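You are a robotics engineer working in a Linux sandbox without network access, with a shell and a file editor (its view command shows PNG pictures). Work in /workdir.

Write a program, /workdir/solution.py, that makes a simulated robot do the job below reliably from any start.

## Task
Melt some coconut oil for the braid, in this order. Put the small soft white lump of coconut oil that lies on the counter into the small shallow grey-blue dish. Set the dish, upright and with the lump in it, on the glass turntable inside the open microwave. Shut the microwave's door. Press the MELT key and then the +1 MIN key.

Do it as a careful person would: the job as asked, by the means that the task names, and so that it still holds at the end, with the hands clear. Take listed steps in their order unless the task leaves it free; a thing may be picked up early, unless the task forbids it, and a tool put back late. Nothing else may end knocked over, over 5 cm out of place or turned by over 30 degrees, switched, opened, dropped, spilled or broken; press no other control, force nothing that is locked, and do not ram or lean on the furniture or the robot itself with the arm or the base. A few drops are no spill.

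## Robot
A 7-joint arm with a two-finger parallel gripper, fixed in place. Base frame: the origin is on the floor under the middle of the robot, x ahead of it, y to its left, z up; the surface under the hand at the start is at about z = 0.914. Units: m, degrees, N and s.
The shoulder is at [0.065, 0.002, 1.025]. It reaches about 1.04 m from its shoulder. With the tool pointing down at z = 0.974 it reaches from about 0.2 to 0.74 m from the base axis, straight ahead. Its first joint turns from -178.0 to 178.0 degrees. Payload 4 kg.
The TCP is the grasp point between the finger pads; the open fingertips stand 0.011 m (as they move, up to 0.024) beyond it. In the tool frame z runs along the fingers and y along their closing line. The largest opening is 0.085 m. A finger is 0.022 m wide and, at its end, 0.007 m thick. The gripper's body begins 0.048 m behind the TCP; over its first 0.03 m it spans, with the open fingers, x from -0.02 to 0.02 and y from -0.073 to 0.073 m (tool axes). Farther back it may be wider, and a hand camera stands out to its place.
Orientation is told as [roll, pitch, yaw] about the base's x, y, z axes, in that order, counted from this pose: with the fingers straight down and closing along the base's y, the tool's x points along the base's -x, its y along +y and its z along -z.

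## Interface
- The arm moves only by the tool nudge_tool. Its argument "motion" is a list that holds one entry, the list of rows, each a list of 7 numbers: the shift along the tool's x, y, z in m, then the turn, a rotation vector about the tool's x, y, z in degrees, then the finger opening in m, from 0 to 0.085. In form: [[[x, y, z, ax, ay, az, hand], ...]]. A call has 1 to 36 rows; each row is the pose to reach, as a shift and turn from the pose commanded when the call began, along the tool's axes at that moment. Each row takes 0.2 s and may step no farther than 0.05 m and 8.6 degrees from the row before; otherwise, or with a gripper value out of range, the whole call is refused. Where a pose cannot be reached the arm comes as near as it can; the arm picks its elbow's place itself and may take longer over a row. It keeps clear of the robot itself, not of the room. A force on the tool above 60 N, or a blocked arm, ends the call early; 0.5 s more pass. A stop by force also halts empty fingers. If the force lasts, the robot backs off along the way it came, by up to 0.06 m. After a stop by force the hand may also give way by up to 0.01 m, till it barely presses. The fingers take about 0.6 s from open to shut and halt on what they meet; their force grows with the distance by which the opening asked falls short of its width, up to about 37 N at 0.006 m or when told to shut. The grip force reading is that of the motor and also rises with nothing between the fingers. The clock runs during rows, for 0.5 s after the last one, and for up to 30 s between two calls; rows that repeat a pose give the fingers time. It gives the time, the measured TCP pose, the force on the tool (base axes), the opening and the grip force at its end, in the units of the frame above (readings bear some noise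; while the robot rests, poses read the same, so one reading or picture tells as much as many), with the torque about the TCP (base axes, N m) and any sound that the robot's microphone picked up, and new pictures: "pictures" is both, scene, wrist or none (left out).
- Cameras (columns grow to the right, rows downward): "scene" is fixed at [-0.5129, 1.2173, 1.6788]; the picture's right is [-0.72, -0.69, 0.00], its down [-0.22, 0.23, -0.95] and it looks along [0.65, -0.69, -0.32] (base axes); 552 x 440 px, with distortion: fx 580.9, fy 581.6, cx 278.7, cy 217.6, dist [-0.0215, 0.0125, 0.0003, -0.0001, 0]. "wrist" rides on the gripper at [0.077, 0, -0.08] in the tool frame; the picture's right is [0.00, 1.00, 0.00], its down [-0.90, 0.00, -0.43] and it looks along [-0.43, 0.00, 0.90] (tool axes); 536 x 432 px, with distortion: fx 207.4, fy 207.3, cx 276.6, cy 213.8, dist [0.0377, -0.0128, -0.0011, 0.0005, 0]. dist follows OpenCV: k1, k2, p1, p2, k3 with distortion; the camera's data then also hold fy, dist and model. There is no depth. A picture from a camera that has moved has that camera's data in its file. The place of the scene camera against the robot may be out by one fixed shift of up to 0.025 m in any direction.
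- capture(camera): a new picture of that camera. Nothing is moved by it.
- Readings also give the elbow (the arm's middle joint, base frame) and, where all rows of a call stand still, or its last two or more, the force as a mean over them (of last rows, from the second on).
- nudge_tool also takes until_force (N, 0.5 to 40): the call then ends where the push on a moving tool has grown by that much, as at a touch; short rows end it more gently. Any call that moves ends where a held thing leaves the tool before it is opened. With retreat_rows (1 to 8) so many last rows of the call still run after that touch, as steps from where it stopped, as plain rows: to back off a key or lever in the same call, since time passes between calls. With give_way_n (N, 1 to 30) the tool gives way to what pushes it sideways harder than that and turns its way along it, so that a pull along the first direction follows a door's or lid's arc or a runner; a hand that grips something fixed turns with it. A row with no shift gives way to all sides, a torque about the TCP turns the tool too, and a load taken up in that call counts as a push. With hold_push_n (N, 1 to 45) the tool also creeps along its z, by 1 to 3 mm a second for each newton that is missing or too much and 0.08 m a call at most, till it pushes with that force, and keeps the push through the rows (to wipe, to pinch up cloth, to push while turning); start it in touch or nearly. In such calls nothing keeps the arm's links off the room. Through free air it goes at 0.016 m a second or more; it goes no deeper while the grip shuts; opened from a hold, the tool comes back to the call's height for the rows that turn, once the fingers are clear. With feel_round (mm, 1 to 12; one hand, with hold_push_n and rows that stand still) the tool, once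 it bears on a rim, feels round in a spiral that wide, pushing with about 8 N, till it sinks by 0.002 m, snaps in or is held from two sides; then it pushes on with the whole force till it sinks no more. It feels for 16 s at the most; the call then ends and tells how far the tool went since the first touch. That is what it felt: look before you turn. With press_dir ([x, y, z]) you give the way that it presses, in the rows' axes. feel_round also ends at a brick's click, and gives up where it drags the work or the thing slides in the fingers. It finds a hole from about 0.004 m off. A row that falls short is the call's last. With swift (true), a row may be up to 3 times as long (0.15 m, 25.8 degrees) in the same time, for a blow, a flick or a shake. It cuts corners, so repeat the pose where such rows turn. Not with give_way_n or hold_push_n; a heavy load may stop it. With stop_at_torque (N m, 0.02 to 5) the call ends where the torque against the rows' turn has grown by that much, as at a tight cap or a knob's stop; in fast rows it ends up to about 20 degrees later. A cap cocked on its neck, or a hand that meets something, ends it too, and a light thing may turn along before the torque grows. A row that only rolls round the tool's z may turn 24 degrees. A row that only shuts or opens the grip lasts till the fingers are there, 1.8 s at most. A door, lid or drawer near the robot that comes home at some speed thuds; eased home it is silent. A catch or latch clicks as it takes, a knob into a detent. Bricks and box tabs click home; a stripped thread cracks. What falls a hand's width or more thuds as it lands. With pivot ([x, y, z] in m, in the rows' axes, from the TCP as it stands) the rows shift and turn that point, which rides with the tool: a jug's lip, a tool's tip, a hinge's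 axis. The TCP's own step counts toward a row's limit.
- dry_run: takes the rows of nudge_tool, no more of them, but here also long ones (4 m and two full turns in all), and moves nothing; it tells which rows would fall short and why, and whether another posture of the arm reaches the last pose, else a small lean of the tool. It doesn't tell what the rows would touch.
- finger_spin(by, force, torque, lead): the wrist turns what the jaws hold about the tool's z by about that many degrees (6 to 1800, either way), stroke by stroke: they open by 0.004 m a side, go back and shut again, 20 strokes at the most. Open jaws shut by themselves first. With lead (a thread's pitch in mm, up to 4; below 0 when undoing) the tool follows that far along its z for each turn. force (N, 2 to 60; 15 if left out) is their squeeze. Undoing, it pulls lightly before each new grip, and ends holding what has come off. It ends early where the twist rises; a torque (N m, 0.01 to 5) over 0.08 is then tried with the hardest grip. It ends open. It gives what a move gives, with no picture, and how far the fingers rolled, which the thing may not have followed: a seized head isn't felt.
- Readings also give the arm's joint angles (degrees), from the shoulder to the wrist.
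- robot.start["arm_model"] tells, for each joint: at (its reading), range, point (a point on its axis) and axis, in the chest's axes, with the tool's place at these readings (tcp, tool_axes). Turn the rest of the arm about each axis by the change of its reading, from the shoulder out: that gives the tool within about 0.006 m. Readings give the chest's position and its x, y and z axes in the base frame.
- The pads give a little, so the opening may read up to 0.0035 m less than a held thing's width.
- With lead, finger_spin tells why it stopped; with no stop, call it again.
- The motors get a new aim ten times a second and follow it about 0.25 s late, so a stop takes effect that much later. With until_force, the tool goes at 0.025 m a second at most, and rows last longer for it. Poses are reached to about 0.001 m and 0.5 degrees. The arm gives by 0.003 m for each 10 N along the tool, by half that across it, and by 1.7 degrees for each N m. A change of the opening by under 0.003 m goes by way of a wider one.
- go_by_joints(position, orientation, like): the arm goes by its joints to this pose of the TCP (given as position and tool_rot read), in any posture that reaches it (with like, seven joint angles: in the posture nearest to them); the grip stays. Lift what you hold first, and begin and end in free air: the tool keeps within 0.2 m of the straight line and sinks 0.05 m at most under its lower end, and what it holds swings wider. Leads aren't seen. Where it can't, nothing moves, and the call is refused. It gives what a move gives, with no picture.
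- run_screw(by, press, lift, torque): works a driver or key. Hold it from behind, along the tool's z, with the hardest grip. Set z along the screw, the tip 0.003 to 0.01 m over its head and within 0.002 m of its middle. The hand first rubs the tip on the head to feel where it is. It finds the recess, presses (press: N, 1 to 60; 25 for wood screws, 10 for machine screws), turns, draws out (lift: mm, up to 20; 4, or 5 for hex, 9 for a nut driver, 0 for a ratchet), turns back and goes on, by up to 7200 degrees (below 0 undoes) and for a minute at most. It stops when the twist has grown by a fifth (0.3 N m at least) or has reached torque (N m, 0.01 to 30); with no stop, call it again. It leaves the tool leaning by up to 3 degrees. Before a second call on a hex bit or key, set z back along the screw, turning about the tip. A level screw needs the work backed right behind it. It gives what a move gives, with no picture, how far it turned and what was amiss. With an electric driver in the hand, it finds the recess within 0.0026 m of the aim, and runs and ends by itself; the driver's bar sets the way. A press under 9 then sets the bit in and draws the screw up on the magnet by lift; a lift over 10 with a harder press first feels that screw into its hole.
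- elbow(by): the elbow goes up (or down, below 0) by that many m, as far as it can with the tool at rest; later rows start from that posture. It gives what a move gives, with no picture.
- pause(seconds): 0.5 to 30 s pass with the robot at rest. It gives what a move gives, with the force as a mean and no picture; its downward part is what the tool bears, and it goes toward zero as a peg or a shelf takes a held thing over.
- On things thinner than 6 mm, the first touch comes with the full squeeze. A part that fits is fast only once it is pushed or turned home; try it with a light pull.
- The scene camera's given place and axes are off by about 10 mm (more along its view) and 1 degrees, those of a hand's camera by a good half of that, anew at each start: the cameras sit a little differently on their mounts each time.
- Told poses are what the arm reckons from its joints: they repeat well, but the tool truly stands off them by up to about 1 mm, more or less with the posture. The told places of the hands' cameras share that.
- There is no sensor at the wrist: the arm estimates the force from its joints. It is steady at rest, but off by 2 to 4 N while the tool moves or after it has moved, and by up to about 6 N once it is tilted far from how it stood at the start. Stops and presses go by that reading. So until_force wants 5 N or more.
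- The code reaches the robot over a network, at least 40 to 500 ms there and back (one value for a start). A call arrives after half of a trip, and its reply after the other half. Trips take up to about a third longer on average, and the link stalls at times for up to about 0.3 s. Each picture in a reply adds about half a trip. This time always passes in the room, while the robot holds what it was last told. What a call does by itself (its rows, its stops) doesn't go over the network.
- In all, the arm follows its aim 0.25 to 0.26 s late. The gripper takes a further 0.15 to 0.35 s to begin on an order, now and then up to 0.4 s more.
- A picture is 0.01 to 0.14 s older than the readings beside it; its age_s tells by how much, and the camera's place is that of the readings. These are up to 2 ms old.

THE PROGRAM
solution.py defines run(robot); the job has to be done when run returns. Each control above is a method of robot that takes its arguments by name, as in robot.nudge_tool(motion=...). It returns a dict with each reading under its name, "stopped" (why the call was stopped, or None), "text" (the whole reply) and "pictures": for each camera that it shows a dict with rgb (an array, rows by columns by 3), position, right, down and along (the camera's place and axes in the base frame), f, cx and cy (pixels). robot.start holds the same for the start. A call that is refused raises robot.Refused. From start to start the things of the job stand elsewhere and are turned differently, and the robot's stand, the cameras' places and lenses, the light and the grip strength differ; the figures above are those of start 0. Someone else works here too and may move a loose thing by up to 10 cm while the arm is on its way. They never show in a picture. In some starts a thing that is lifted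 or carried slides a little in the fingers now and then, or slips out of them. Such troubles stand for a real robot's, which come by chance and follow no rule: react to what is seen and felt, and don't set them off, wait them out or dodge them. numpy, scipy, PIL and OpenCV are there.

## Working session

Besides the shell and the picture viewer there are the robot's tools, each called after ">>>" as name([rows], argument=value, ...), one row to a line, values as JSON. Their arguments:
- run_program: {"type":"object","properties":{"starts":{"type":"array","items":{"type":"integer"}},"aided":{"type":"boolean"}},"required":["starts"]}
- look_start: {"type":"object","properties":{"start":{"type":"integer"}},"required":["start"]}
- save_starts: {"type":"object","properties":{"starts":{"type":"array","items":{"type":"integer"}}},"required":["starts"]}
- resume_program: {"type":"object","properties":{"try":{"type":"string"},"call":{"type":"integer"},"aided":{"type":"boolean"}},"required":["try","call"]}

Start 0 reads:
clock: 0.0
position: [0.3731, 0.008, 1.1292]
tool_rot: [0.0, 0.0, 0.1]
wrist_force: [0.0, 0.0, 0.0]
moment: [0.0, 0.0, 0.0]
finger_gap: 0.0853
grip_force: 0.0
joint angles: [106.7, -27.7, 70.0, 92.9, 26.0, 96.6, 144.3]
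elbow: [0.124, -0.18, 1.3999]
chest position: [-0.0001, -0.0001, 1.0248]
chest axes: [[1.0, 0.0, 0.0], [0.0, 1.0, 0.0], [0.0, 0.0, 1.0]]
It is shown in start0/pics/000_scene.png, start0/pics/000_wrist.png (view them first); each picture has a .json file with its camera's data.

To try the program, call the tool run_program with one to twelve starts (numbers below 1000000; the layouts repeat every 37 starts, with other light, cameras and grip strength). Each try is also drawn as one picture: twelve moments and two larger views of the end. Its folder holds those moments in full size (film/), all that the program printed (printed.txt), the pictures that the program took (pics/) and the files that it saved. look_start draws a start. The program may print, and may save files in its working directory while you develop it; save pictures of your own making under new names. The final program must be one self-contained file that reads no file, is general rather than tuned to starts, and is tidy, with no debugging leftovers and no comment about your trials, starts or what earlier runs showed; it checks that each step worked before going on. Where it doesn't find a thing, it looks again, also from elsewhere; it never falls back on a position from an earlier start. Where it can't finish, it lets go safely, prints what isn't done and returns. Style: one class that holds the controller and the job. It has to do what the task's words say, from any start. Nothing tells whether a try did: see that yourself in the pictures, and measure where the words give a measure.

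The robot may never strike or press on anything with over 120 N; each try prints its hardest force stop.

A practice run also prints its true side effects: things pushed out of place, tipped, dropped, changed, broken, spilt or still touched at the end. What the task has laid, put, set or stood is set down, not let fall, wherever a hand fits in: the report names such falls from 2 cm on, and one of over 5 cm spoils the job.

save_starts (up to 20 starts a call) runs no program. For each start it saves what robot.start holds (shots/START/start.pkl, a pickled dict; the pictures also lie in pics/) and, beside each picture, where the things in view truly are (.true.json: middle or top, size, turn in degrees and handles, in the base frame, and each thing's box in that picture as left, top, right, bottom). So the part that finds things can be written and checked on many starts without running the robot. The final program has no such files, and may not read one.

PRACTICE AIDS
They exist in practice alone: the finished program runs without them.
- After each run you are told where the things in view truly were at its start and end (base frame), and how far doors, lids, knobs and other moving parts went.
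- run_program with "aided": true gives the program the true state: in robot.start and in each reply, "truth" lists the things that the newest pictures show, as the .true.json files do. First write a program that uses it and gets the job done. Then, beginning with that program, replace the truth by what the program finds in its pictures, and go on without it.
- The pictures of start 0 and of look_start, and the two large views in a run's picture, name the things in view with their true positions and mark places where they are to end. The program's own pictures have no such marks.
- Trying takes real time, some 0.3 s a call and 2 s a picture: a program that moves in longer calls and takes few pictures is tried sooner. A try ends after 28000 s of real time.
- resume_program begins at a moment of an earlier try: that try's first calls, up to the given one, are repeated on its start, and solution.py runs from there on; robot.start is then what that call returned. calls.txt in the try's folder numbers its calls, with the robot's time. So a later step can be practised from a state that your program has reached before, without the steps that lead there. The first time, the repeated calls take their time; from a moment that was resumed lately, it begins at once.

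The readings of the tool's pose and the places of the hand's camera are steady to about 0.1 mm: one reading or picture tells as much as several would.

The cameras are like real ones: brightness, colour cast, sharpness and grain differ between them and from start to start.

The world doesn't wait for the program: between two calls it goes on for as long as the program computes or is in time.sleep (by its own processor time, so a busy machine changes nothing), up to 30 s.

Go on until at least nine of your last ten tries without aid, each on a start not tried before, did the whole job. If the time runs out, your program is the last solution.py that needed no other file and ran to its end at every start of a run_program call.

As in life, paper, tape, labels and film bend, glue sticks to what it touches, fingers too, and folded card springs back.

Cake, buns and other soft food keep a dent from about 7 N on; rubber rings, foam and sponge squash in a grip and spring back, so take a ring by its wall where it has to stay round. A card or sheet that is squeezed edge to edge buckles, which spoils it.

```bash
cd /workdir; ls -laR . | head -50; cat start0/pics/*.json; nproc; free -g; python3 -c "import cv2, numpy, scipy; print(cv2.__version__, numpy.__version__, scipy.__version__)"; python3 --version; pip list 2>/dev/null
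```

```text
.:
total 16
drwxr-xr-x  4 agent agent 4096 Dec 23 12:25 .
drwxr-xr-x 22 root  root  4096 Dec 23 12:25 ..
drwxr-xr-x  2 agent agent 4096 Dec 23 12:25 pics
drwxr-xr-x  3 agent agent 4096 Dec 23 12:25 start0

./pics:
total 8
drwxr-xr-x 2 agent agent 4096 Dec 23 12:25 .
drwxr-xr-x 4 agent agent 4096 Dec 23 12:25 ..

./start0:
total 12
drwxr-xr-x 3 agent agent 4096 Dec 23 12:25 .
drwxr-xr-x 4 agent agent 4096 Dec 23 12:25 ..
drwxr-xr-x 2 agent agent 4096 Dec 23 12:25 pics

./start0/pics:
total 728
drwxr-xr-x 2 agent agent   4096 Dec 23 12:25 .
drwxr-xr-x 3 agent agent   4096 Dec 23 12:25 ..
-rw-r--r-- 1 agent agent    278 Jan  1  1970 000_scene.json
-rw-r--r-- 1 agent agent 368921 Jan  1  1970 000_scene.png
-rw-r--r-- 1 agent agent    273 Jan  1  1970 000_wrist.json
-rw-r--r-- 1 agent agent 352726 Jan  1  1970 000_wrist.png
{"position": [-0.5129, 1.2173, 1.6788], "right": [-0.7242, -0.6896, 0.0], "down": [-0.2187, 0.2296, -0.9484], "along": [0.654, -0.6868, -0.3171], "f": 580.9, "cx": 278.7, "cy": 217.6, "fy": 581.6, "dist": [-0.0215, 0.0125, 0.0003, -0.0001, 0], "model": "radial", "age_s": 0.079}{"position": [0.2956, 0.0079, 1.2096], "right": [-0.0011, 1.0, -0.0003], "down": [0.903, 0.0011, 0.4297], "along": [0.4297, 0.0002, -0.903], "f": 207.4, "cx": 276.6, "cy": 213.8, "fy": 207.3, "dist": [0.0377, -0.0128, -0.0011, 0.0005, 0], "model": "radial", "age_s": 0.035}2
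               total        used        free      shared  buff/cache   available
Mem:               3           0           3           0           0           3
Swap:              0           0           0
4.12.0 2.3.5 1.16.1
Python 3.13.15
```

View /workdir/start0/pics/000_scene.png

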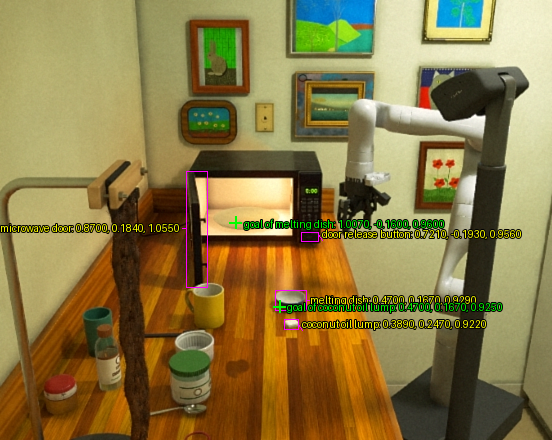

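View /workdir/start0/pics/000_wrist.png

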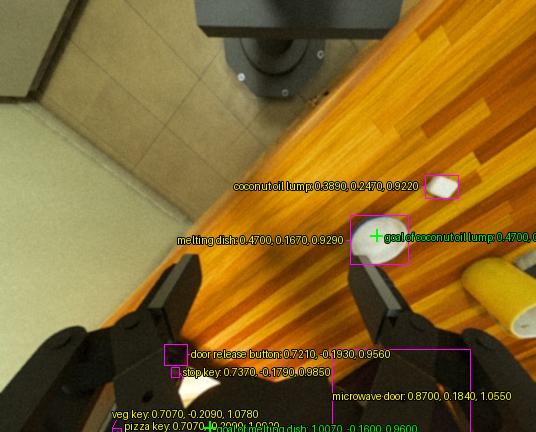

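>>> save_starts(starts=[0,1,2,3,4,5,6,7,8,9,10,11,12,13,14,15,16,17,18,19])

```text
shots/0: start.pkl, pics/000_scene.true.json, pics/000_wrist.true.json
shots/1: start.pkl, pics/000_scene.true.json, pics/000_wrist.true.json
shots/2: start.pkl, pics/000_scene.true.json, pics/000_wrist.true.json
shots/3: start.pkl, pics/000_scene.true.json, pics/000_wrist.true.json
shots/4: start.pkl, pics/000_scene.true.json, pics/000_wrist.true.json
shots/5: start.pkl, pics/000_scene.true.json, pics/000_wrist.true.json
shots/6: start.pkl, pics/000_scene.true.json, pics/000_wrist.true.json
shots/7: start.pkl, pics/000_scene.true.json, pics/000_wrist.true.json
shots/8: start.pkl, pics/000_scene.true.json, pics/000_wrist.true.json
shots/9: start.pkl, pics/000_scene.true.json, pics/000_wrist.true.json
shots/10: start.pkl, pics/000_scene.true.json, pics/000_wrist.true.json
shots/11: start.pkl, pics/000_scene.true.json, pics/000_wrist.true.json
shots/12: start.pkl, pics/000_scene.true.json, pics/000_wrist.true.json
shots/13: start.pkl, pics/000_scene.true.json, pics/000_wrist.true.json
shots/14: start.pkl, pics/000_scene.true.json, pics/000_wrist.true.json
shots/15: start.pkl, pics/000_scene.true.json, pics/000_wrist.true.json
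shots/16: start.pkl, pics/000_scene.true.json, pics/000_wrist.true.json
shots/17: start.pkl, pics/000_scene.true.json, pics/000_wrist.true.json
shots/18: start.pkl, pics/000_scene.true.json, pics/000_wrist.true.json
shots/19: start.pkl, pics/000_scene.true.json, pics/000_wrist.true.json
```

```bash
cd /workdir; ls -R shots/0; cat shots/0/pics/000_scene.true.json; echo; cat shots/0/pics/000_wrist.true.json; python3 -c "
import pickle
d=pickle.load(open('shots/0/start.pkl','rb'))
for k,v in d.items():
    if k=='pictures':
        for c,p in v.items():
            print(c,{a:(b if a!='rgb' else b.shape) for a,b in p.items()})
    else: print(k,':',v)
"
```

```text
shots/0:
pics
start.pkl

shots/0/pics:
000_scene.json
000_scene.png
000_scene.true.json
000_wrist.json
000_wrist.png
000_wrist.true.json
{"time_s": 0.0, "things": [{"name": "coconut oil lump", "centre": [0.389, 0.247, 0.922], "corners": [[0.394, 0.23, 0.924], [0.404, 0.258, 0.924], [0.384, 0.265, 0.924], [0.374, 0.237, 0.92]], "top_z": 0.93, "box": [284, 319, 298, 329]}, {"name": "melting dish", "centre": [0.47, 0.167, 0.929], "size": [0.085, 0.083, 0.03], "yaw": -135.0, "tilt": 0, "foot_top_z": [0.914, 0.944], "box": [275, 290, 306, 310]}, {"name": "plate glass", "top": [1.007, -0.16, 0.96], "size": [0.172, 0.172], "yaw": -135.0}, {"name": "microwave door", "centre": [0.87, 0.184, 1.055], "handles": [[0.743, 0.273, 1.18]], "moves": "turns", "axis": [0.0, 0.0, -1.0], "pivot": [1.016, 0.083, 0.0], "now": 80.0, "shut_open": [0.0, 100.0], "box": [186, 171, 207, 287]}, {"name": "pizza key", "centre": [0.707, -0.209, 1.092], "handles": [[0.706, -0.207, 1.092]], "moves": "slides", "axis": [0.71, -0.71, 0.0], "now": -0.0, "shut_open": [0.0, 0.002]}, {"name": "veg key", "centre": [0.707, -0.209, 1.078], "handles": [[0.706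, -0.208, 1.078]], "moves": "slides", "axis": [0.71, -0.71, 0.0], "now": -0.0, "shut_open": [0.0, 0.002]}, {"name": "stop key", "centre": [0.737, -0.179, 0.985], "handles": [[0.736, -0.178, 0.985]], "moves": "slides", "axis": [0.71, -0.71, 0.0], "now": -0.0, "shut_open": [0.0, 0.002]}, {"name": "door release button", "centre": [0.721, -0.193, 0.956], "handles": [[0.719, -0.19, 0.956]], "moves": "slides", "axis": [0.71, -0.71, 0.0], "now": -0.0, "shut_open": [0.0, 0.005], "box": [301, 232, 318, 241]}]}
{"time_s": 0.0, "things": [{"name": "coconut oil lump", "centre": [0.389, 0.247, 0.922], "corners": [[0.394, 0.23, 0.924], [0.404, 0.258, 0.924], [0.384, 0.265, 0.924], [0.374, 0.237, 0.92]], "top_z": 0.93, "box": [425, 175, 458, 198]}, {"name": "melting dish", "centre": [0.47, 0.167, 0.929], "size": [0.085, 0.083, 0.03], "yaw": -135.0, "tilt": 0, "foot_top_z": [0.914, 0.944], "box": [350, 215, 408, 264]}, {"name": "plate glass", "top": [1.007, -0.16, 0.96], "size": [0.172, 0.172], "yaw": -135.0}, {"name": "microwave door", "centre": [0.87, 0.184, 1.055], "handles": [[0.743, 0.273, 1.18]], "moves": "turns", "axis": [0.0, 0.0, -1.0], "pivot": [1.016, 0.083, 0.0], "now": 80.0, "shut_open": [0.0, 100.0], "box": [332, 349, 470, 445]}, {"name": "pizza key", "centre": [0.707, -0.209, 1.092], "handles": [[0.706, -0.207, 1.092]], "moves": "slides", "axis": [0.71, -0.71, 0.0], "now": -0.0, "shut_open": [0.0, 0.002], "box": [108, 441, 120, 445]}, {"name": "veg key", "centre": [0.707, -0.209, 1.078], "handles": [[0.706, -0.208, 1.078]], "moves": "slides", "axis": [0.71, -0.71, 0.0], "now": -0.0, "shut_open": [0.0, 0.002], "box": [112, 428, 121, 441]}, {"name": "stop key", "centre": [0.737, -0.179, 0.985], "handles": [[0.736, -0.178, 0.985]], "moves": "slides", "axis": [0.71, -0.71, 0.0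], "now": -0.0, "shut_open": [0.0, 0.002], "box": [171, 367, 179, 377]}, {"name": "door release button", "centre": [0.721, -0.193, 0.956], "handles": [[0.719, -0.19, 0.956]], "moves": "slides", "axis": [0.71, -0.71, 0.0], "now": -0.0, "shut_open": [0.0, 0.005], "box": [164, 344, 187, 365]}]}stopped : None
text : clock: 0.0
position: [0.3731, 0.008, 1.1292]
tool_rot: [0.0, 0.0, 0.1]
wrist_force: [0.0, 0.0, 0.0]
moment: [0.0, 0.0, 0.0]
finger_gap: 0.0853
grip_force: 0.0
joint angles: [106.7, -27.7, 70.0, 92.9, 26.0, 96.6, 144.3]
elbow: [0.124, -0.18, 1.3999]
chest position: [-0.0001, -0.0001, 1.0248]
chest axes: [[1.0, 0.0, 0.0], [0.0, 1.0, 0.0], [0.0, 0.0, 1.0]]
clock : 0.0
position : [0.3731, 0.008, 1.1292]
tool_rot : [0.0, 0.0, 0.1]
wrist_force : [0.0, 0.0, 0.0]
moment : [0.0, 0.0, 0.0]
finger_gap : 0.0853
grip_force : 0.0
joint angles : [106.7, -27.7, 70.0, 92.9, 26.0, 96.6, 144.3]
elbow : [0.124, -0.18, 1.3999]
chest position : [-0.0001, -0.0001, 1.0248]
chest axes : [[1.0, 0.0, 0.0], [0.0, 1.0, 0.0], [0.0, 0.0, 1.0]]
scene {'position': array([-0.5129,  1.2173,  1.6788]), 'right': array([-0.7242, -0.6896,  0.    ]), 'down': array([-0.2187,  0.2296, -0.9484]), 'along': array([ 0.654 , -0.6868, -0.3171]), 'f': 580.9, 'cx': 278.7, 'cy': 217.6, 'fy': 581.6, 'dist': array([-0.0215,  0.0125,  0.0003, -0.0001,  0.    ]), 'model': 'radial', 'age_s': 0.079, 'rgb': (440, 552, 3)}
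wrist {'position': array([0.2956, 0.0079, 1.2096]), 'right': array([-1.1e-03,  1.0e+00, -3.0e-04]), 'down': array([0.903 , 0.0011, 0.4297]), 'along': array([ 4.297e-01,  2.000e-04, -9.030e-01]), 'f': 207.4, 'cx': 276.6, 'cy': 213.8, 'fy': 207.3, 'dist': array([ 0.0377, -0.0128, -0.0011,  0.0005,  0.    ]), 'model': 'radial', 'age_s': 0.035, 'rgb': (432, 536, 3)}
arm_model : {'at': [106.66, -27.71, 70.01, 92.9, 26.04, 96.56, 144.25], 'range': [[-175.0, 175.0], [-126.0, 126.0], [-175.0, 175.0], [2.0, 145.0], [-175.0, 175.0], [-117.0, 117.0], [-175.0, 175.0]], 'point': [[0.06, 0.0, -0.1284], [0.0651, 0.0015, 0.0], [0.0993, -0.0904, 0.1862], [0.1237, -0.1796, 0.3753], [0.2881, -0.0541, 0.4018], [0.3733, 0.0076, 0.4139], [0.3731, 0.0079, 0.2465]], 'axis': [[0.0, 0.0, 1.0], [-0.958, -0.2867, 0.0], [-0.1333, 0.4455, -0.8853], [-0.566, 0.699, 0.437], [-0.8058, -0.5811, -0.1141], [-0.585, 0.811, 0.0011], [0.0007, -0.0008, 1.0]], 'slides': [False, False, False, False, False, False, False], 'tcp': [0.373, 0.008, 0.1044], 'tool_axes': [[-1.0, -0.001, 0.0007], [-0.001, 1.0, 0.0008], [-0.0007, 0.0008, -1.0]]}
```

>>> save_starts(starts=[20,21,22,23,24,25,26,27,28,29,30,31,32,33,34,35,36])

```text
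shots/20: start.pkl, pics/000_scene.true.json, pics/000_wrist.true.json
shots/21: start.pkl, pics/000_scene.true.json, pics/000_wrist.true.json
shots/22: start.pkl, pics/000_scene.true.json, pics/000_wrist.true.json
shots/23: start.pkl, pics/000_scene.true.json, pics/000_wrist.true.json
shots/24: start.pkl, pics/000_scene.true.json, pics/000_wrist.true.json
shots/25: start.pkl, pics/000_scene.true.json, pics/000_wrist.true.json
shots/26: start.pkl, pics/000_scene.true.json, pics/000_wrist.true.json
shots/27: start.pkl, pics/000_scene.true.json, pics/000_wrist.true.json
shots/28: start.pkl, pics/000_scene.true.json, pics/000_wrist.true.json
shots/29: start.pkl, pics/000_scene.true.json, pics/000_wrist.true.json
shots/30: start.pkl, pics/000_scene.true.json, pics/000_wrist.true.json
shots/31: start.pkl, pics/000_scene.true.json, pics/000_wrist.true.json
shots/32: start.pkl, pics/000_scene.true.json, pics/000_wrist.true.json
shots/33: start.pkl, pics/000_scene.true.json, pics/000_wrist.true.json
shots/34: start.pkl, pics/000_scene.true.json, pics/000_wrist.true.json
shots/35: start.pkl, pics/000_scene.true.json, pics/000_wrist.true.json
shots/36: start.pkl, pics/000_scene.true.json, pics/000_wrist.true.json
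```

```bash
cd /workdir; mkdir -p tmp; cat > tmp/mont.py <<'E'
import pickle,sys,numpy as np,cv2
def mont(ids,cam,out,cols=3,s=1):
    ims=[]
    for i in ids:
        d=pickle.load(open(f'shots/{i}/start.pkl','rb'))
        im=d['pictures'][cam]['rgb'][:,:,::-1].copy()
        c=np.zeros((480,640,3),np.uint8); h,w=im.shape[:2]; c[:min(h,480),:min(w,640)]=im[:480,:640]
        cv2.putText(c,f'{i} {w}x{h}',(5,20),0,0.6,(0,255,255),2)
        ims.append(c)
    while len(ims)%cols: ims.append(np.zeros_like(ims[0]))
    cv2.imwrite(out,np.vstack([np.hstack(ims[i:i+cols]) for i in range(0,len(ims),cols)]))
mont(range(0,9),'scene','tmp/s0.png'); mont(range(0,9),'wrist','tmp/w0.png')
mont(range(9,18),'scene','tmp/s1.png'); mont(range(9,18),'wrist','tmp/w1.png')
E
python3 tmp/mont.py
```

```text
(no output)
```

View /workdir/tmp/s0.png

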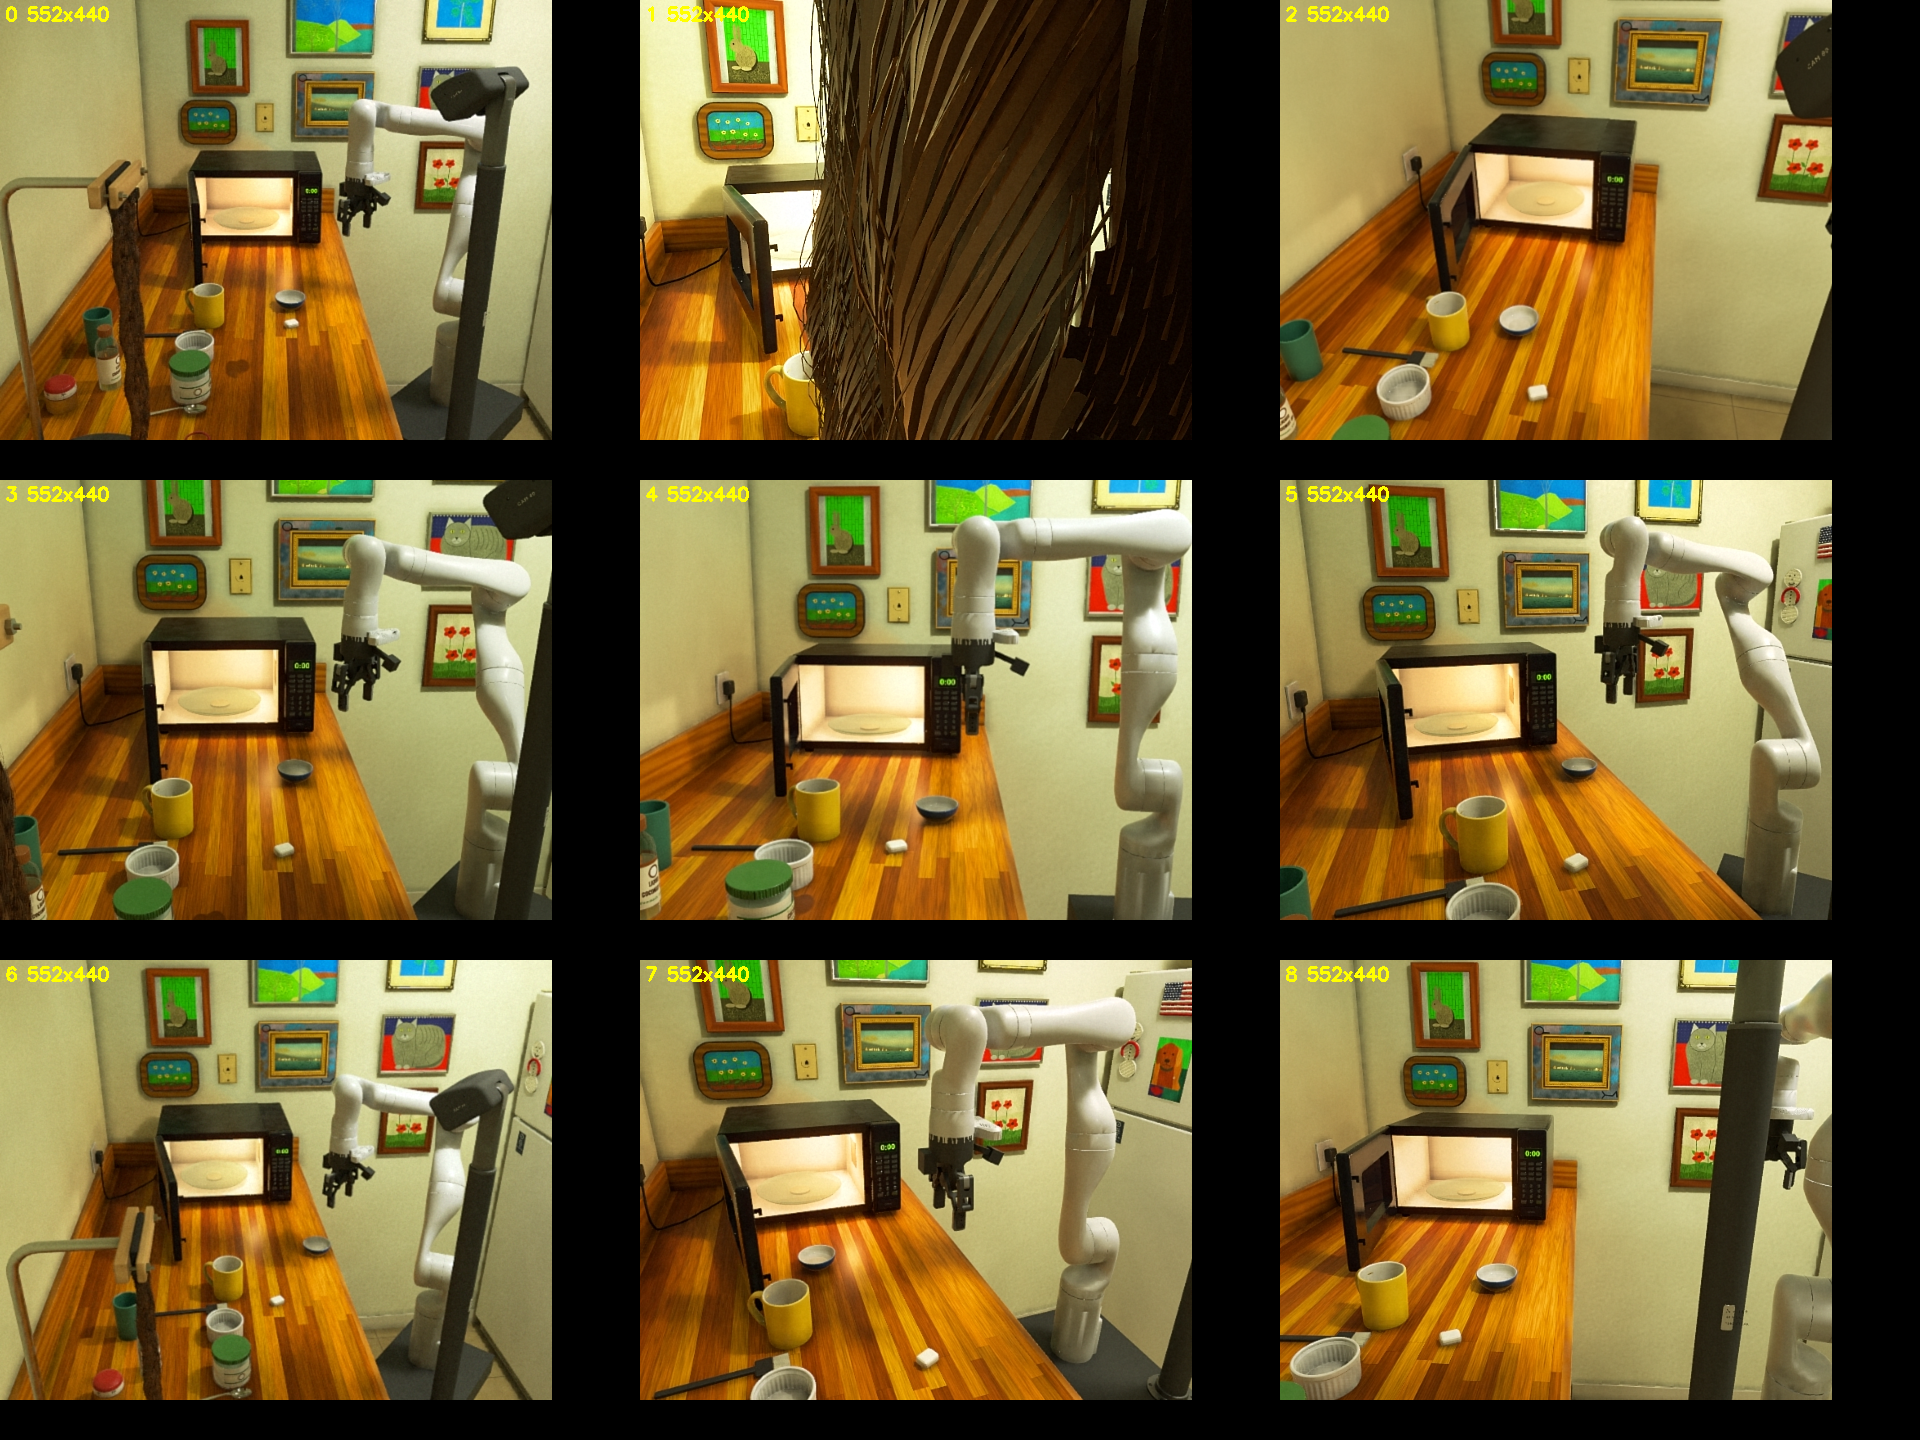

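View /workdir/tmp/w0.png

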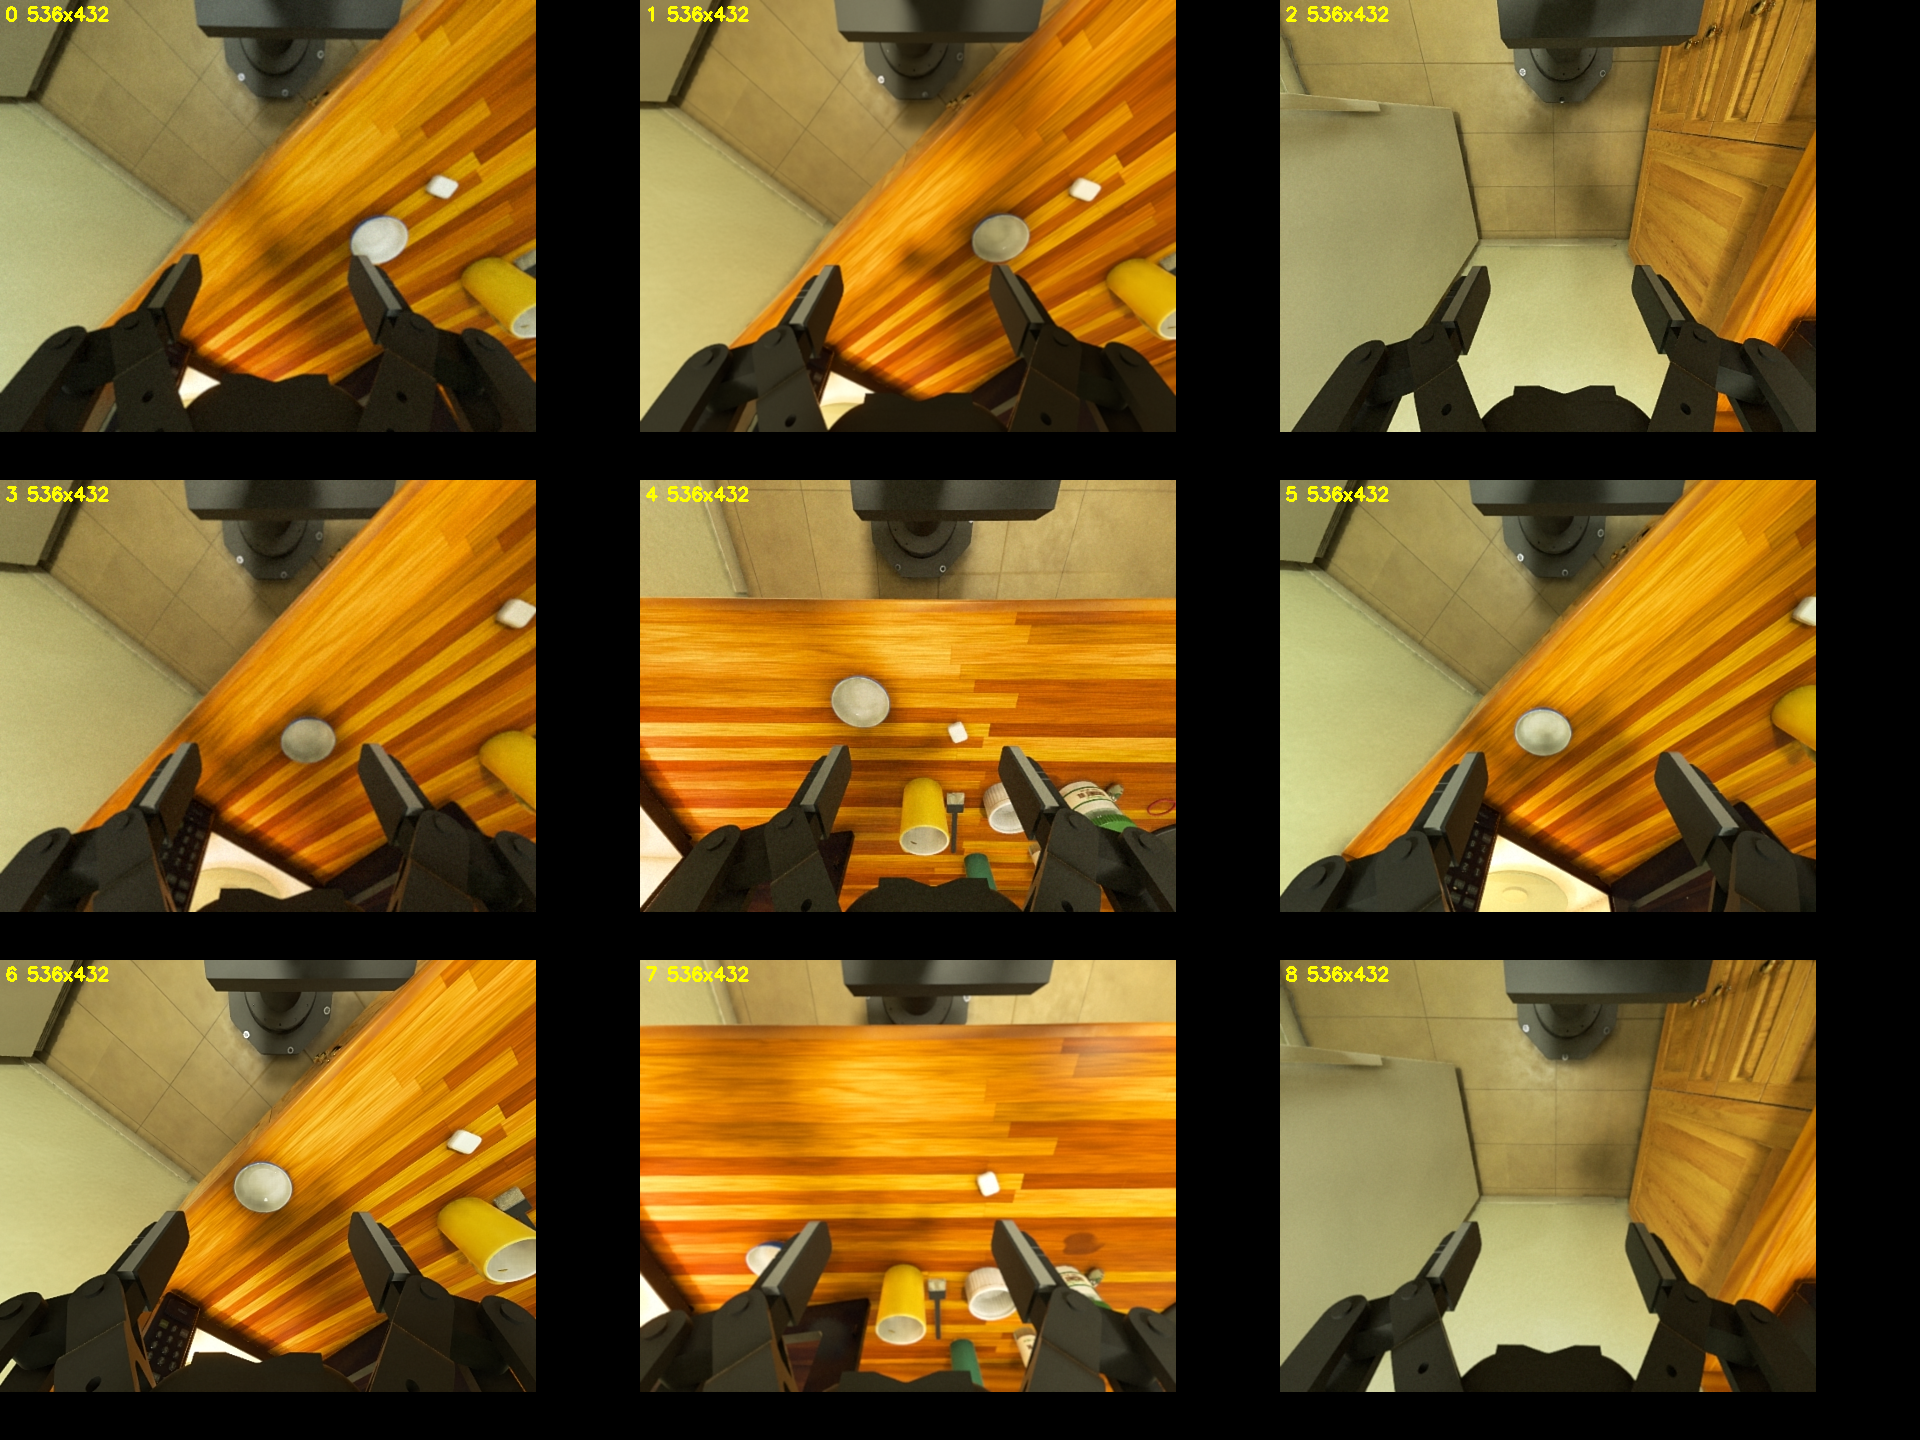

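```bash
cd /workdir; cat > tmp/tab.py <<'E'
import pickle,json,numpy as np
names=set()
for i in range(37):
    d=pickle.load(open(f'shots/{i}/start.pkl','rb'))
    T={}
    for c in('scene','wrist'):
        for t in json.load(open(f'shots/{i}/pics/000_{c}.true.json'))['things']:
            T[t['name']]=t; names.add(t['name'])
    g=lambda n,k:T.get(n,{}).get(k)
    print(i,'tcp',d['position'],d['tool_rot'],'sh',np.round(np.array(d['chest position']),3),'J',d['joint angles'])
    print('    lump',g('coconut oil lump','centre'),'dish',g('melting dish','centre'),g('melting dish','size'),'plate',g('plate glass','top'),g('plate glass','size'),g('plate glass','yaw'),'door',g('microwave door','pivot'),g('microwave door','now'),'rel',g('door release button','centre'),g('door release button','axis'))
print(names)
E
python3 tmp/tab.py; cat >> tmp/mont.py <<'E'
mont(range(18,27),'scene','tmp/s2.png'); mont(range(18,27),'wrist','tmp/w2.png')
mont(range(27,37),'scene','tmp/s3.png'); mont(range(27,37),'wrist','tmp/w3.png')
E
python3 tmp/mont.py
```

```text
0 tcp [0.3731, 0.008, 1.1292] [0.0, 0.0, 0.1] sh [-0.    -0.     1.025] J [106.7, -27.7, 70.0, 92.9, 26.0, 96.6, 144.3]
    lump [0.389, 0.247, 0.922] dish [0.47, 0.167, 0.929] [0.085, 0.083, 0.03] plate [1.007, -0.16, 0.96] [0.172, 0.172] -135.0 door [1.016, 0.083, 0.0] 80.0 rel [0.721, -0.193, 0.956] [0.71, -0.71, 0.0]
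1 tcp [0.3732, 0.0044, 1.1292] [-0.1, 0.1, 0.0] sh [-0.    -0.     1.025] J [78.8, -6.0, 72.2, 92.9, 5.8, 89.0, 173.3]
    lump [0.389, 0.247, 0.922] dish [0.46, 0.132, 0.929] [0.085, 0.083, 0.03] plate [1.007, -0.16, 0.96] [0.172, 0.172] -135.0 door [1.016, 0.083, 0.0] 80.0 rel [0.721, -0.193, 0.956] [0.71, -0.71, 0.0]
2 tcp [0.3728, -0.0297, 1.1292] [0.0, 0.0, 0.0] sh [-0.    -0.     1.025] J [105.6, -34.3, 65.9, 92.7, 31.6, 100.9, 142.6]
    lump [0.1, 0.55, 0.922] dish [0.27, 0.632, 0.929] [0.085, 0.083, 0.03] plate [0.825, 0.698, 0.96] [0.172, 0.172] -90.0 door [0.66, 0.877, 0.0] 80.0 rel None None
3 tcp [0.3726, 0.027, 1.1297] [0.0, -0.2, 0.0] sh [-0.    -0.     1.025] J [-56.4, 37.0, -112.1, 89.9, 35.1, 103.1, 128.6]
    lump [0.318, 0.318, 0.922] dish [0.501, 0.072, 0.929] [0.085, 0.083, 0.03] plate [0.936, -0.089, 0.96] [0.172, 0.172] -135.0 door [0.945, 0.153, 0.0] 80.0 rel None None
4 tcp [0.3737, -0.0128, 1.1298] [0.0, -0.1, 0.1] sh [0.    0.    1.025] J [84.2, -10.0, 75.7, 92.9, 9.7, 89.5, 171.4]
    lump [0.5, 0.05, 0.922] dish [0.434, -0.1, 0.929] [0.085, 0.083, 0.03] plate [0.648, -0.675, 0.96] [0.172, 0.172] -180.0 door [0.827, -0.51, 0.0] 80.0 rel None None
5 tcp [0.3724, 0.0172, 1.1293] [0.0, 0.0, 0.0] sh [-0.     0.     1.025] J [-57.7, 37.8, -112.6, 90.0, 35.6, 103.6, 129.5]
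    lump [0.318, 0.318, 0.922] dish [0.483, -0.011, 0.929] [0.085, 0.083, 0.03] plate [0.936, -0.089, 0.96] [0.172, 0.172] -135.0 door [0.945, 0.153, 0.0] 80.0 rel None None
6 tcp [0.3736, -0.013, 1.1292] [0.0, 0.0, 0.0] sh [-0.    -0.     1.025] J [110.0, -35.9, 64.8, 92.8, 32.8, 102.2, 137.5]
    lump [0.389, 0.247, 0.922] dish [0.453, -0.029, 0.929] [0.085, 0.083, 0.03] plate [1.007, -0.16, 0.96] [0.172, 0.172] -135.0 door [1.016, 0.083, 0.0] 80.0 rel None None
7 tcp [0.3733, -0.0125, 1.129] [0.0, 0.0, 0.1] sh [-0.     0.     1.025] J [84.1, -9.8, 75.7, 93.0, 9.5, 89.5, 171.4]
    lump [0.45, 0.1, 0.922] dish [0.591, -0.255, 0.929] [0.085, 0.083, 0.03] plate [0.598, -0.625, 0.96] [0.172, 0.172] -180.0 door [0.777, -0.46, 0.0] 80.0 rel None None
8 tcp [0.3716, -0.0385, 1.1288] [0.0, 0.1, 0.0] sh [ 0.    -0.     1.025] J [-11.1, 0.1, -3.8, 91.2, 0.0, 88.8, -172.7]
    lump [0.1, 0.55, 0.922] dish [0.297, 0.507, 0.929] [0.085, 0.083, 0.03] plate [0.825, 0.698, 0.96] [0.172, 0.172] -90.0 door [0.66, 0.877, 0.0] 80.0 rel None None
9 tcp [0.3722, 0.0244, 1.1294] [-0.1, -0.1, -0.1] sh [0.    0.    1.025] J [28.1, -0.9, 23.5, 92.1, 0.4, 88.7, 175.3]
    lump [0.318, 0.318, 0.922] dish [0.672, 0.068, 0.929] [0.085, 0.083, 0.03] plate [0.936, -0.089, 0.96] [0.172, 0.172] -135.0 door [0.945, 0.153, 0.0] 80.0 rel None None
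10 tcp [0.373, 0.0154, 1.1292] [0.0, 0.0, 0.0] sh [-0.     0.     1.025] J [108.9, -28.7, 69.4, 92.9, 27.0, 97.2, 141.4]
    lump [0.4, 0.15, 0.922] dish [0.379, 0.013, 0.929] [0.085, 0.083, 0.03] plate [0.548, -0.575, 0.96] [0.172, 0.172] -180.0 door [0.727, -0.41, 0.0] 80.0 rel None None
11 tcp [0.4859, -0.1099, 1.1299] [0.0, 0.0, 0.0] sh [0.    0.    1.025] J [2.5, 17.8, 25.6, 71.0, -7.6, 92.8, -158.3]
    lump [0.247, 0.389, 0.922] dish [0.371, 0.173, 0.929] [0.085, 0.083, 0.03] plate [0.865, -0.019, 0.96] [0.172, 0.172] -135.0 door [0.875, 0.224, 0.0] 80.0 rel None None
12 tcp [0.3734, -0.0009, 1.1296] [0.1, 0.0, 0.2] sh [-0.    -0.     1.025] J [-112.0, -27.2, -71.8, 89.9, -26.1, 98.3, -141.5]
    lump [0.389, 0.247, 0.922] dish [0.433, 0.079, 0.929] [0.085, 0.083, 0.03] plate None None None door [1.016, 0.083, 0.0] 80.0 rel None None
13 tcp [0.4867, 0.0954, 1.1289] [-0.1, 0.1, -0.1] sh [-0.    -0.     1.025] J [-15.3, 22.4, -44.8, 69.7, 15.7, 93.9, 153.7]
    lump [0.45, -0.1, 0.922] dish [0.526, -0.383, 0.929] [0.085, 0.083, 0.03] plate None None None door [0.777, -0.66, 0.0] 80.0 rel None None
14 tcp [0.4815, -0.1286, 1.1296] [0.0, 0.0, 0.0] sh [0.    0.    1.025] J [-0.4, 17.9, 25.0, 70.9, -7.5, 92.8, -156.0]
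    lump [0.45, -0.1, 0.922] dish [0.436, -0.372, 0.929] [0.085, 0.083, 0.03] plate None None None door [0.777, -0.66, 0.0] 80.0 rel None None
15 tcp [0.4897, -0.0938, 1.1303] [0.1, 0.0, -0.2] sh [0.    0.    1.025] J [4.1, 17.7, 24.8, 70.9, -7.4, 92.9, -160.9]
    lump [0.247, 0.389, 0.922] dish [0.395, 0.272, 0.929] [0.085, 0.083, 0.03] plate [0.865, -0.019, 0.96] [0.172, 0.172] -135.0 door [0.875, 0.224, 0.0] 80.0 rel None None
16 tcp [0.3718, 0.0273, 1.1294] [0.0, 0.0, 0.0] sh [-0.    -0.     1.025] J [1.6, -0.1, -3.2, 91.3, 0.0, 88.8, 175.2]
    lump [0.318, 0.318, 0.922] dish [0.349, 0.065, 0.929] [0.085, 0.083, 0.03] plate [0.936, -0.089, 0.96] [0.172, 0.172] -135.0 door [0.945, 0.153, 0.0] 80.0 rel None None
17 tcp [0.3732, -0.0037, 1.1293] [0.0, 0.1, 0.0] sh [ 0.    -0.     1.025] J [-112.5, -27.1, -71.9, 89.9, -26.0, 98.3, -141.4]
    lump [0.389, 0.247, 0.922] dish [0.481, 0.058, 0.929] [0.085, 0.083, 0.03] plate [1.007, -0.16, 0.96] [0.172, 0.172] -135.0 door [1.016, 0.083, 0.0] 80.0 rel None None
18 tcp [0.3733, -0.0103, 1.1293] [0.0, 0.0, 0.0] sh [ 0.    -0.     1.025] J [-113.4, -26.9, -72.1, 89.9, -25.8, 98.1, -140.5]
    lump [0.389, 0.247, 0.922] dish [0.453, -0.006, 0.929] [0.085, 0.083, 0.03] plate [1.007, -0.16, 0.96] [0.172, 0.172] -135.0 door [1.016, 0.083, 0.0] 80.0 rel None None
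19 tcp [0.3732, -0.0003, 1.1291] [0.0, 0.0, -0.1] sh [-0.     0.     1.025] J [-111.9, -27.3, -71.7, 89.9, -26.1, 98.4, -141.8]
    lump [0.389, 0.247, 0.922] dish [0.542, 0.095, 0.929] [0.085, 0.083, 0.03] plate None None None door [1.016, 0.083, 0.0] 80.0 rel [0.721, -0.193, 0.956] [0.71, -0.71, 0.0]
20 tcp [0.3735, -0.0024, 1.1294] [0.0, 0.0, 0.0] sh [ 0.    -0.     1.025] J [-122.2, -40.9, -59.8, 90.0, -36.9, 109.2, -124.1]
    lump [0.389, 0.247, 0.922] dish [0.482, 0.071, 0.929] [0.085, 0.083, 0.03] plate [1.007, -0.16, 0.96] [0.172, 0.172] -135.0 door [1.016, 0.083, 0.0] 80.0 rel None None
21 tcp [0.3699, -0.0539, 1.1295] [0.0, 0.0, 0.0] sh [ 0.    -0.     1.025] J [-2.3, -0.2, 7.8, 91.4, 0.0, 88.8, -169.9]
    lump [0.5, -0.05, 0.922] dish [0.454, -0.2, 0.929] [0.085, 0.083, 0.03] plate [0.648, -0.775, 0.96] [0.172, 0.172] -180.0 door [0.827, -0.61, 0.0] 80.0 rel None None
22 tcp [0.4886, 0.0908, 1.1296] [0.1, -0.1, -0.1] sh [0.    0.    1.025] J [-21.9, 25.8, -57.6, 69.4, 21.6, 95.5, 149.3]
    lump [0.318, 0.389, 0.922] dish [0.498, 0.161, 0.929] [0.085, 0.083, 0.03] plate [0.936, -0.019, 0.96] [0.172, 0.172] -135.0 door [0.945, 0.224, 0.0] 80.0 rel None None
23 tcp [0.3725, -0.0282, 1.1293] [0.0, 0.0, 0.0] sh [0.    0.    1.025] J [65.4, 32.5, 117.7, 92.8, -29.1, 102.0, -130.2]
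    lump [0.5, 0.05, 0.922] dish [0.328, -0.178, 0.929] [0.085, 0.083, 0.03] plate [0.648, -0.675, 0.96] [0.172, 0.172] -180.0 door [0.827, -0.51, 0.0] 80.0 rel None None
24 tcp [0.3733, -0.0024, 1.1289] [0.1, 0.1, 0.1] sh [0.    0.    1.025] J [-112.3, -27.1, -71.9, 90.0, -26.0, 98.2, -141.5]
    lump [0.389, 0.247, 0.922] dish [0.578, 0.066, 0.929] [0.085, 0.083, 0.03] plate [1.007, -0.16, 0.96] [0.172, 0.172] -135.0 door [1.016, 0.083, 0.0] 80.0 rel [0.721, -0.193, 0.956] [0.71, -0.71, 0.0]
25 tcp [0.3736, -0.0005, 1.1295] [0.0, 0.0, 0.0] sh [0.    0.    1.025] J [-121.6, -40.8, -60.0, 90.0, -36.7, 109.0, -124.7]
    lump [0.389, 0.247, 0.922] dish [0.546, 0.091, 0.929] [0.085, 0.083, 0.03] plate [1.007, -0.16, 0.96] [0.172, 0.172] -135.0 door [1.016, 0.083, 0.0] 80.0 rel None None
26 tcp [0.3731, -0.0008, 1.129] [0.0, 0.1, -0.1] sh [ 0.    -0.     1.025] J [-112.0, -27.3, -71.8, 90.0, -26.1, 98.4, -141.7]
    lump [0.389, 0.247, 0.922] dish [0.438, 0.085, 0.929] [0.085, 0.083, 0.03] plate [1.007, -0.16, 0.96] [0.172, 0.172] -135.0 door [1.016, 0.083, 0.0] 80.0 rel None None
27 tcp [0.492, -0.0813, 1.1293] [0.0, 0.0, 0.0] sh [0.    0.    1.025] J [5.7, 17.7, 24.6, 71.0, -7.3, 92.7, -162.5]
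    lump [0.55, -0.1, 0.922] dish [0.55, -0.313, 0.929] [0.085, 0.083, 0.03] plate [0.698, -0.825, 0.96] [0.172, 0.172] -180.0 door [0.877, -0.66, 0.0] 80.0 rel None None
28 tcp [0.4909, 0.0792, 1.1293] [0.0, 0.0, 0.0] sh [-0.    -0.     1.025] J [-11.4, 20.2, -33.6, 69.8, 11.0, 93.0, 160.0]
    lump [0.389, 0.389, 0.922] dish [0.585, 0.148, 0.929] [0.085, 0.083, 0.03] plate [1.007, -0.019, 0.96] [0.172, 0.172] -135.0 door [1.016, 0.224, 0.0] 80.0 rel None None
29 tcp [0.3702, -0.0518, 1.1289] [0.0, 0.0, 0.0] sh [ 0.    -0.     1.025] J [-125.9, -33.8, -66.4, 89.9, -31.6, 103.0, -124.2]
    lump [0.5, -0.05, 0.922] dish [0.54, -0.236, 0.929] [0.085, 0.083, 0.03] plate [0.648, -0.775, 0.96] [0.172, 0.172] -180.0 door [0.827, -0.61, 0.0] 80.0 rel None None
30 tcp [0.4929, -0.08, 1.1296] [0.0, 0.0, 0.0] sh [ 0.    -0.     1.025] J [7.5, 17.9, 27.1, 71.1, -8.0, 92.8, -161.9]
    lump [0.389, 0.46, 0.922] dish [0.47, 0.308, 0.929] [0.085, 0.083, 0.03] plate None None None door [1.016, 0.295, 0.0] 80.0 rel None None
31 tcp [0.3732, -0.002, 1.1294] [0.1, 0.0, -0.1] sh [-0.    -0.     1.025] J [-122.0, -40.8, -59.9, 90.1, -36.8, 109.1, -124.4]
    lump [0.389, 0.247, 0.922] dish [0.557, 0.079, 0.929] [0.085, 0.083, 0.03] plate [1.007, -0.16, 0.96] [0.172, 0.172] -135.0 door [1.016, 0.083, 0.0] 80.0 rel None None
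32 tcp [0.4932, 0.0684, 1.1294] [0.1, 0.0, -0.1] sh [ 0.    -0.     1.025] J [-17.0, 21.7, -41.1, 69.6, 14.0, 93.6, 158.7]
    lump [0.318, 0.318, 0.922] dish [0.392, 0.244, 0.929] [0.085, 0.083, 0.03] plate [0.936, -0.089, 0.96] [0.172, 0.172] -135.0 door [0.945, 0.153, 0.0] 80.0 rel [0.65, -0.122, 0.956] [0.71, -0.71, 0.0]
33 tcp [0.3724, -0.0292, 1.1295] [0.2, 0.0, -0.1] sh [ 0.    -0.     1.025] J [-129.3, -43.3, -57.6, 90.0, -38.7, 111.7, -116.1]
    lump [0.45, 0.05, 0.922] dish [0.526, -0.203, 0.929] [0.085, 0.083, 0.03] plate [0.598, -0.675, 0.96] [0.172, 0.172] -180.0 door [0.777, -0.51, 0.0] 80.0 rel None None
34 tcp [0.3736, -0.0065, 1.1295] [0.0, 0.0, -0.1] sh [-0.     0.     1.025] J [102.6, -25.9, 71.1, 92.9, 24.6, 95.5, 149.0]
    lump [0.5, 0.05, 0.922] dish [0.5, -0.062, 0.929] [0.085, 0.083, 0.03] plate None None None door [0.827, -0.51, 0.0] 80.0 rel None None
35 tcp [0.3732, -0.0241, 1.1298] [-0.1, 0.0, 0.0] sh [ 0.    -0.     1.025] J [-127.8, -43.0, -58.0, 89.9, -38.3, 111.2, -117.6]
    lump [0.46, 0.177, 0.922] dish [0.581, 0.094, 0.929] [0.085, 0.083, 0.03] plate None None None door [1.087, 0.012, 0.0] 80.0 rel None None
36 tcp [0.3728, 0.0014, 1.1289] [0.0, 0.1, 0.0] sh [-0.     0.     1.025] J [-112.9, -29.4, -70.0, 90.0, -27.8, 99.7, -139.5]
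    lump [0.389, 0.247, 0.922] dish [0.529, 0.107, 0.929] [0.085, 0.083, 0.03] plate [1.007, -0.16, 0.96] [0.172, 0.172] -135.0 door [1.016, 0.083, 0.0] 80.0 rel None None
{'coconut oil jar', 'four key', 'drink key', 'ten second key', 'coconut oil lid', 'coconut oil bottle', 'eight key', 'seven key', 'three key', 'five key', 'potato key', 'start key', 'coconut oil lump', 'thirty second key', 'zero key', 'soften key', 'two key', 'plate key', 'mug', 'stop key', 'popcorn key', 'six key', 'teaspoon', 'microwave door', 'reheat key', 'nine key', 'plate glass', 'pizza key', 'melt key', 'one key', 'hair lock', 'one minute key', 'oil brush', 'door release button', 'melting dish', 'oil bottle cap', 'oil dish', 'top kitchen chest drawer', 'elastic hair tie', 'veg key'}
```

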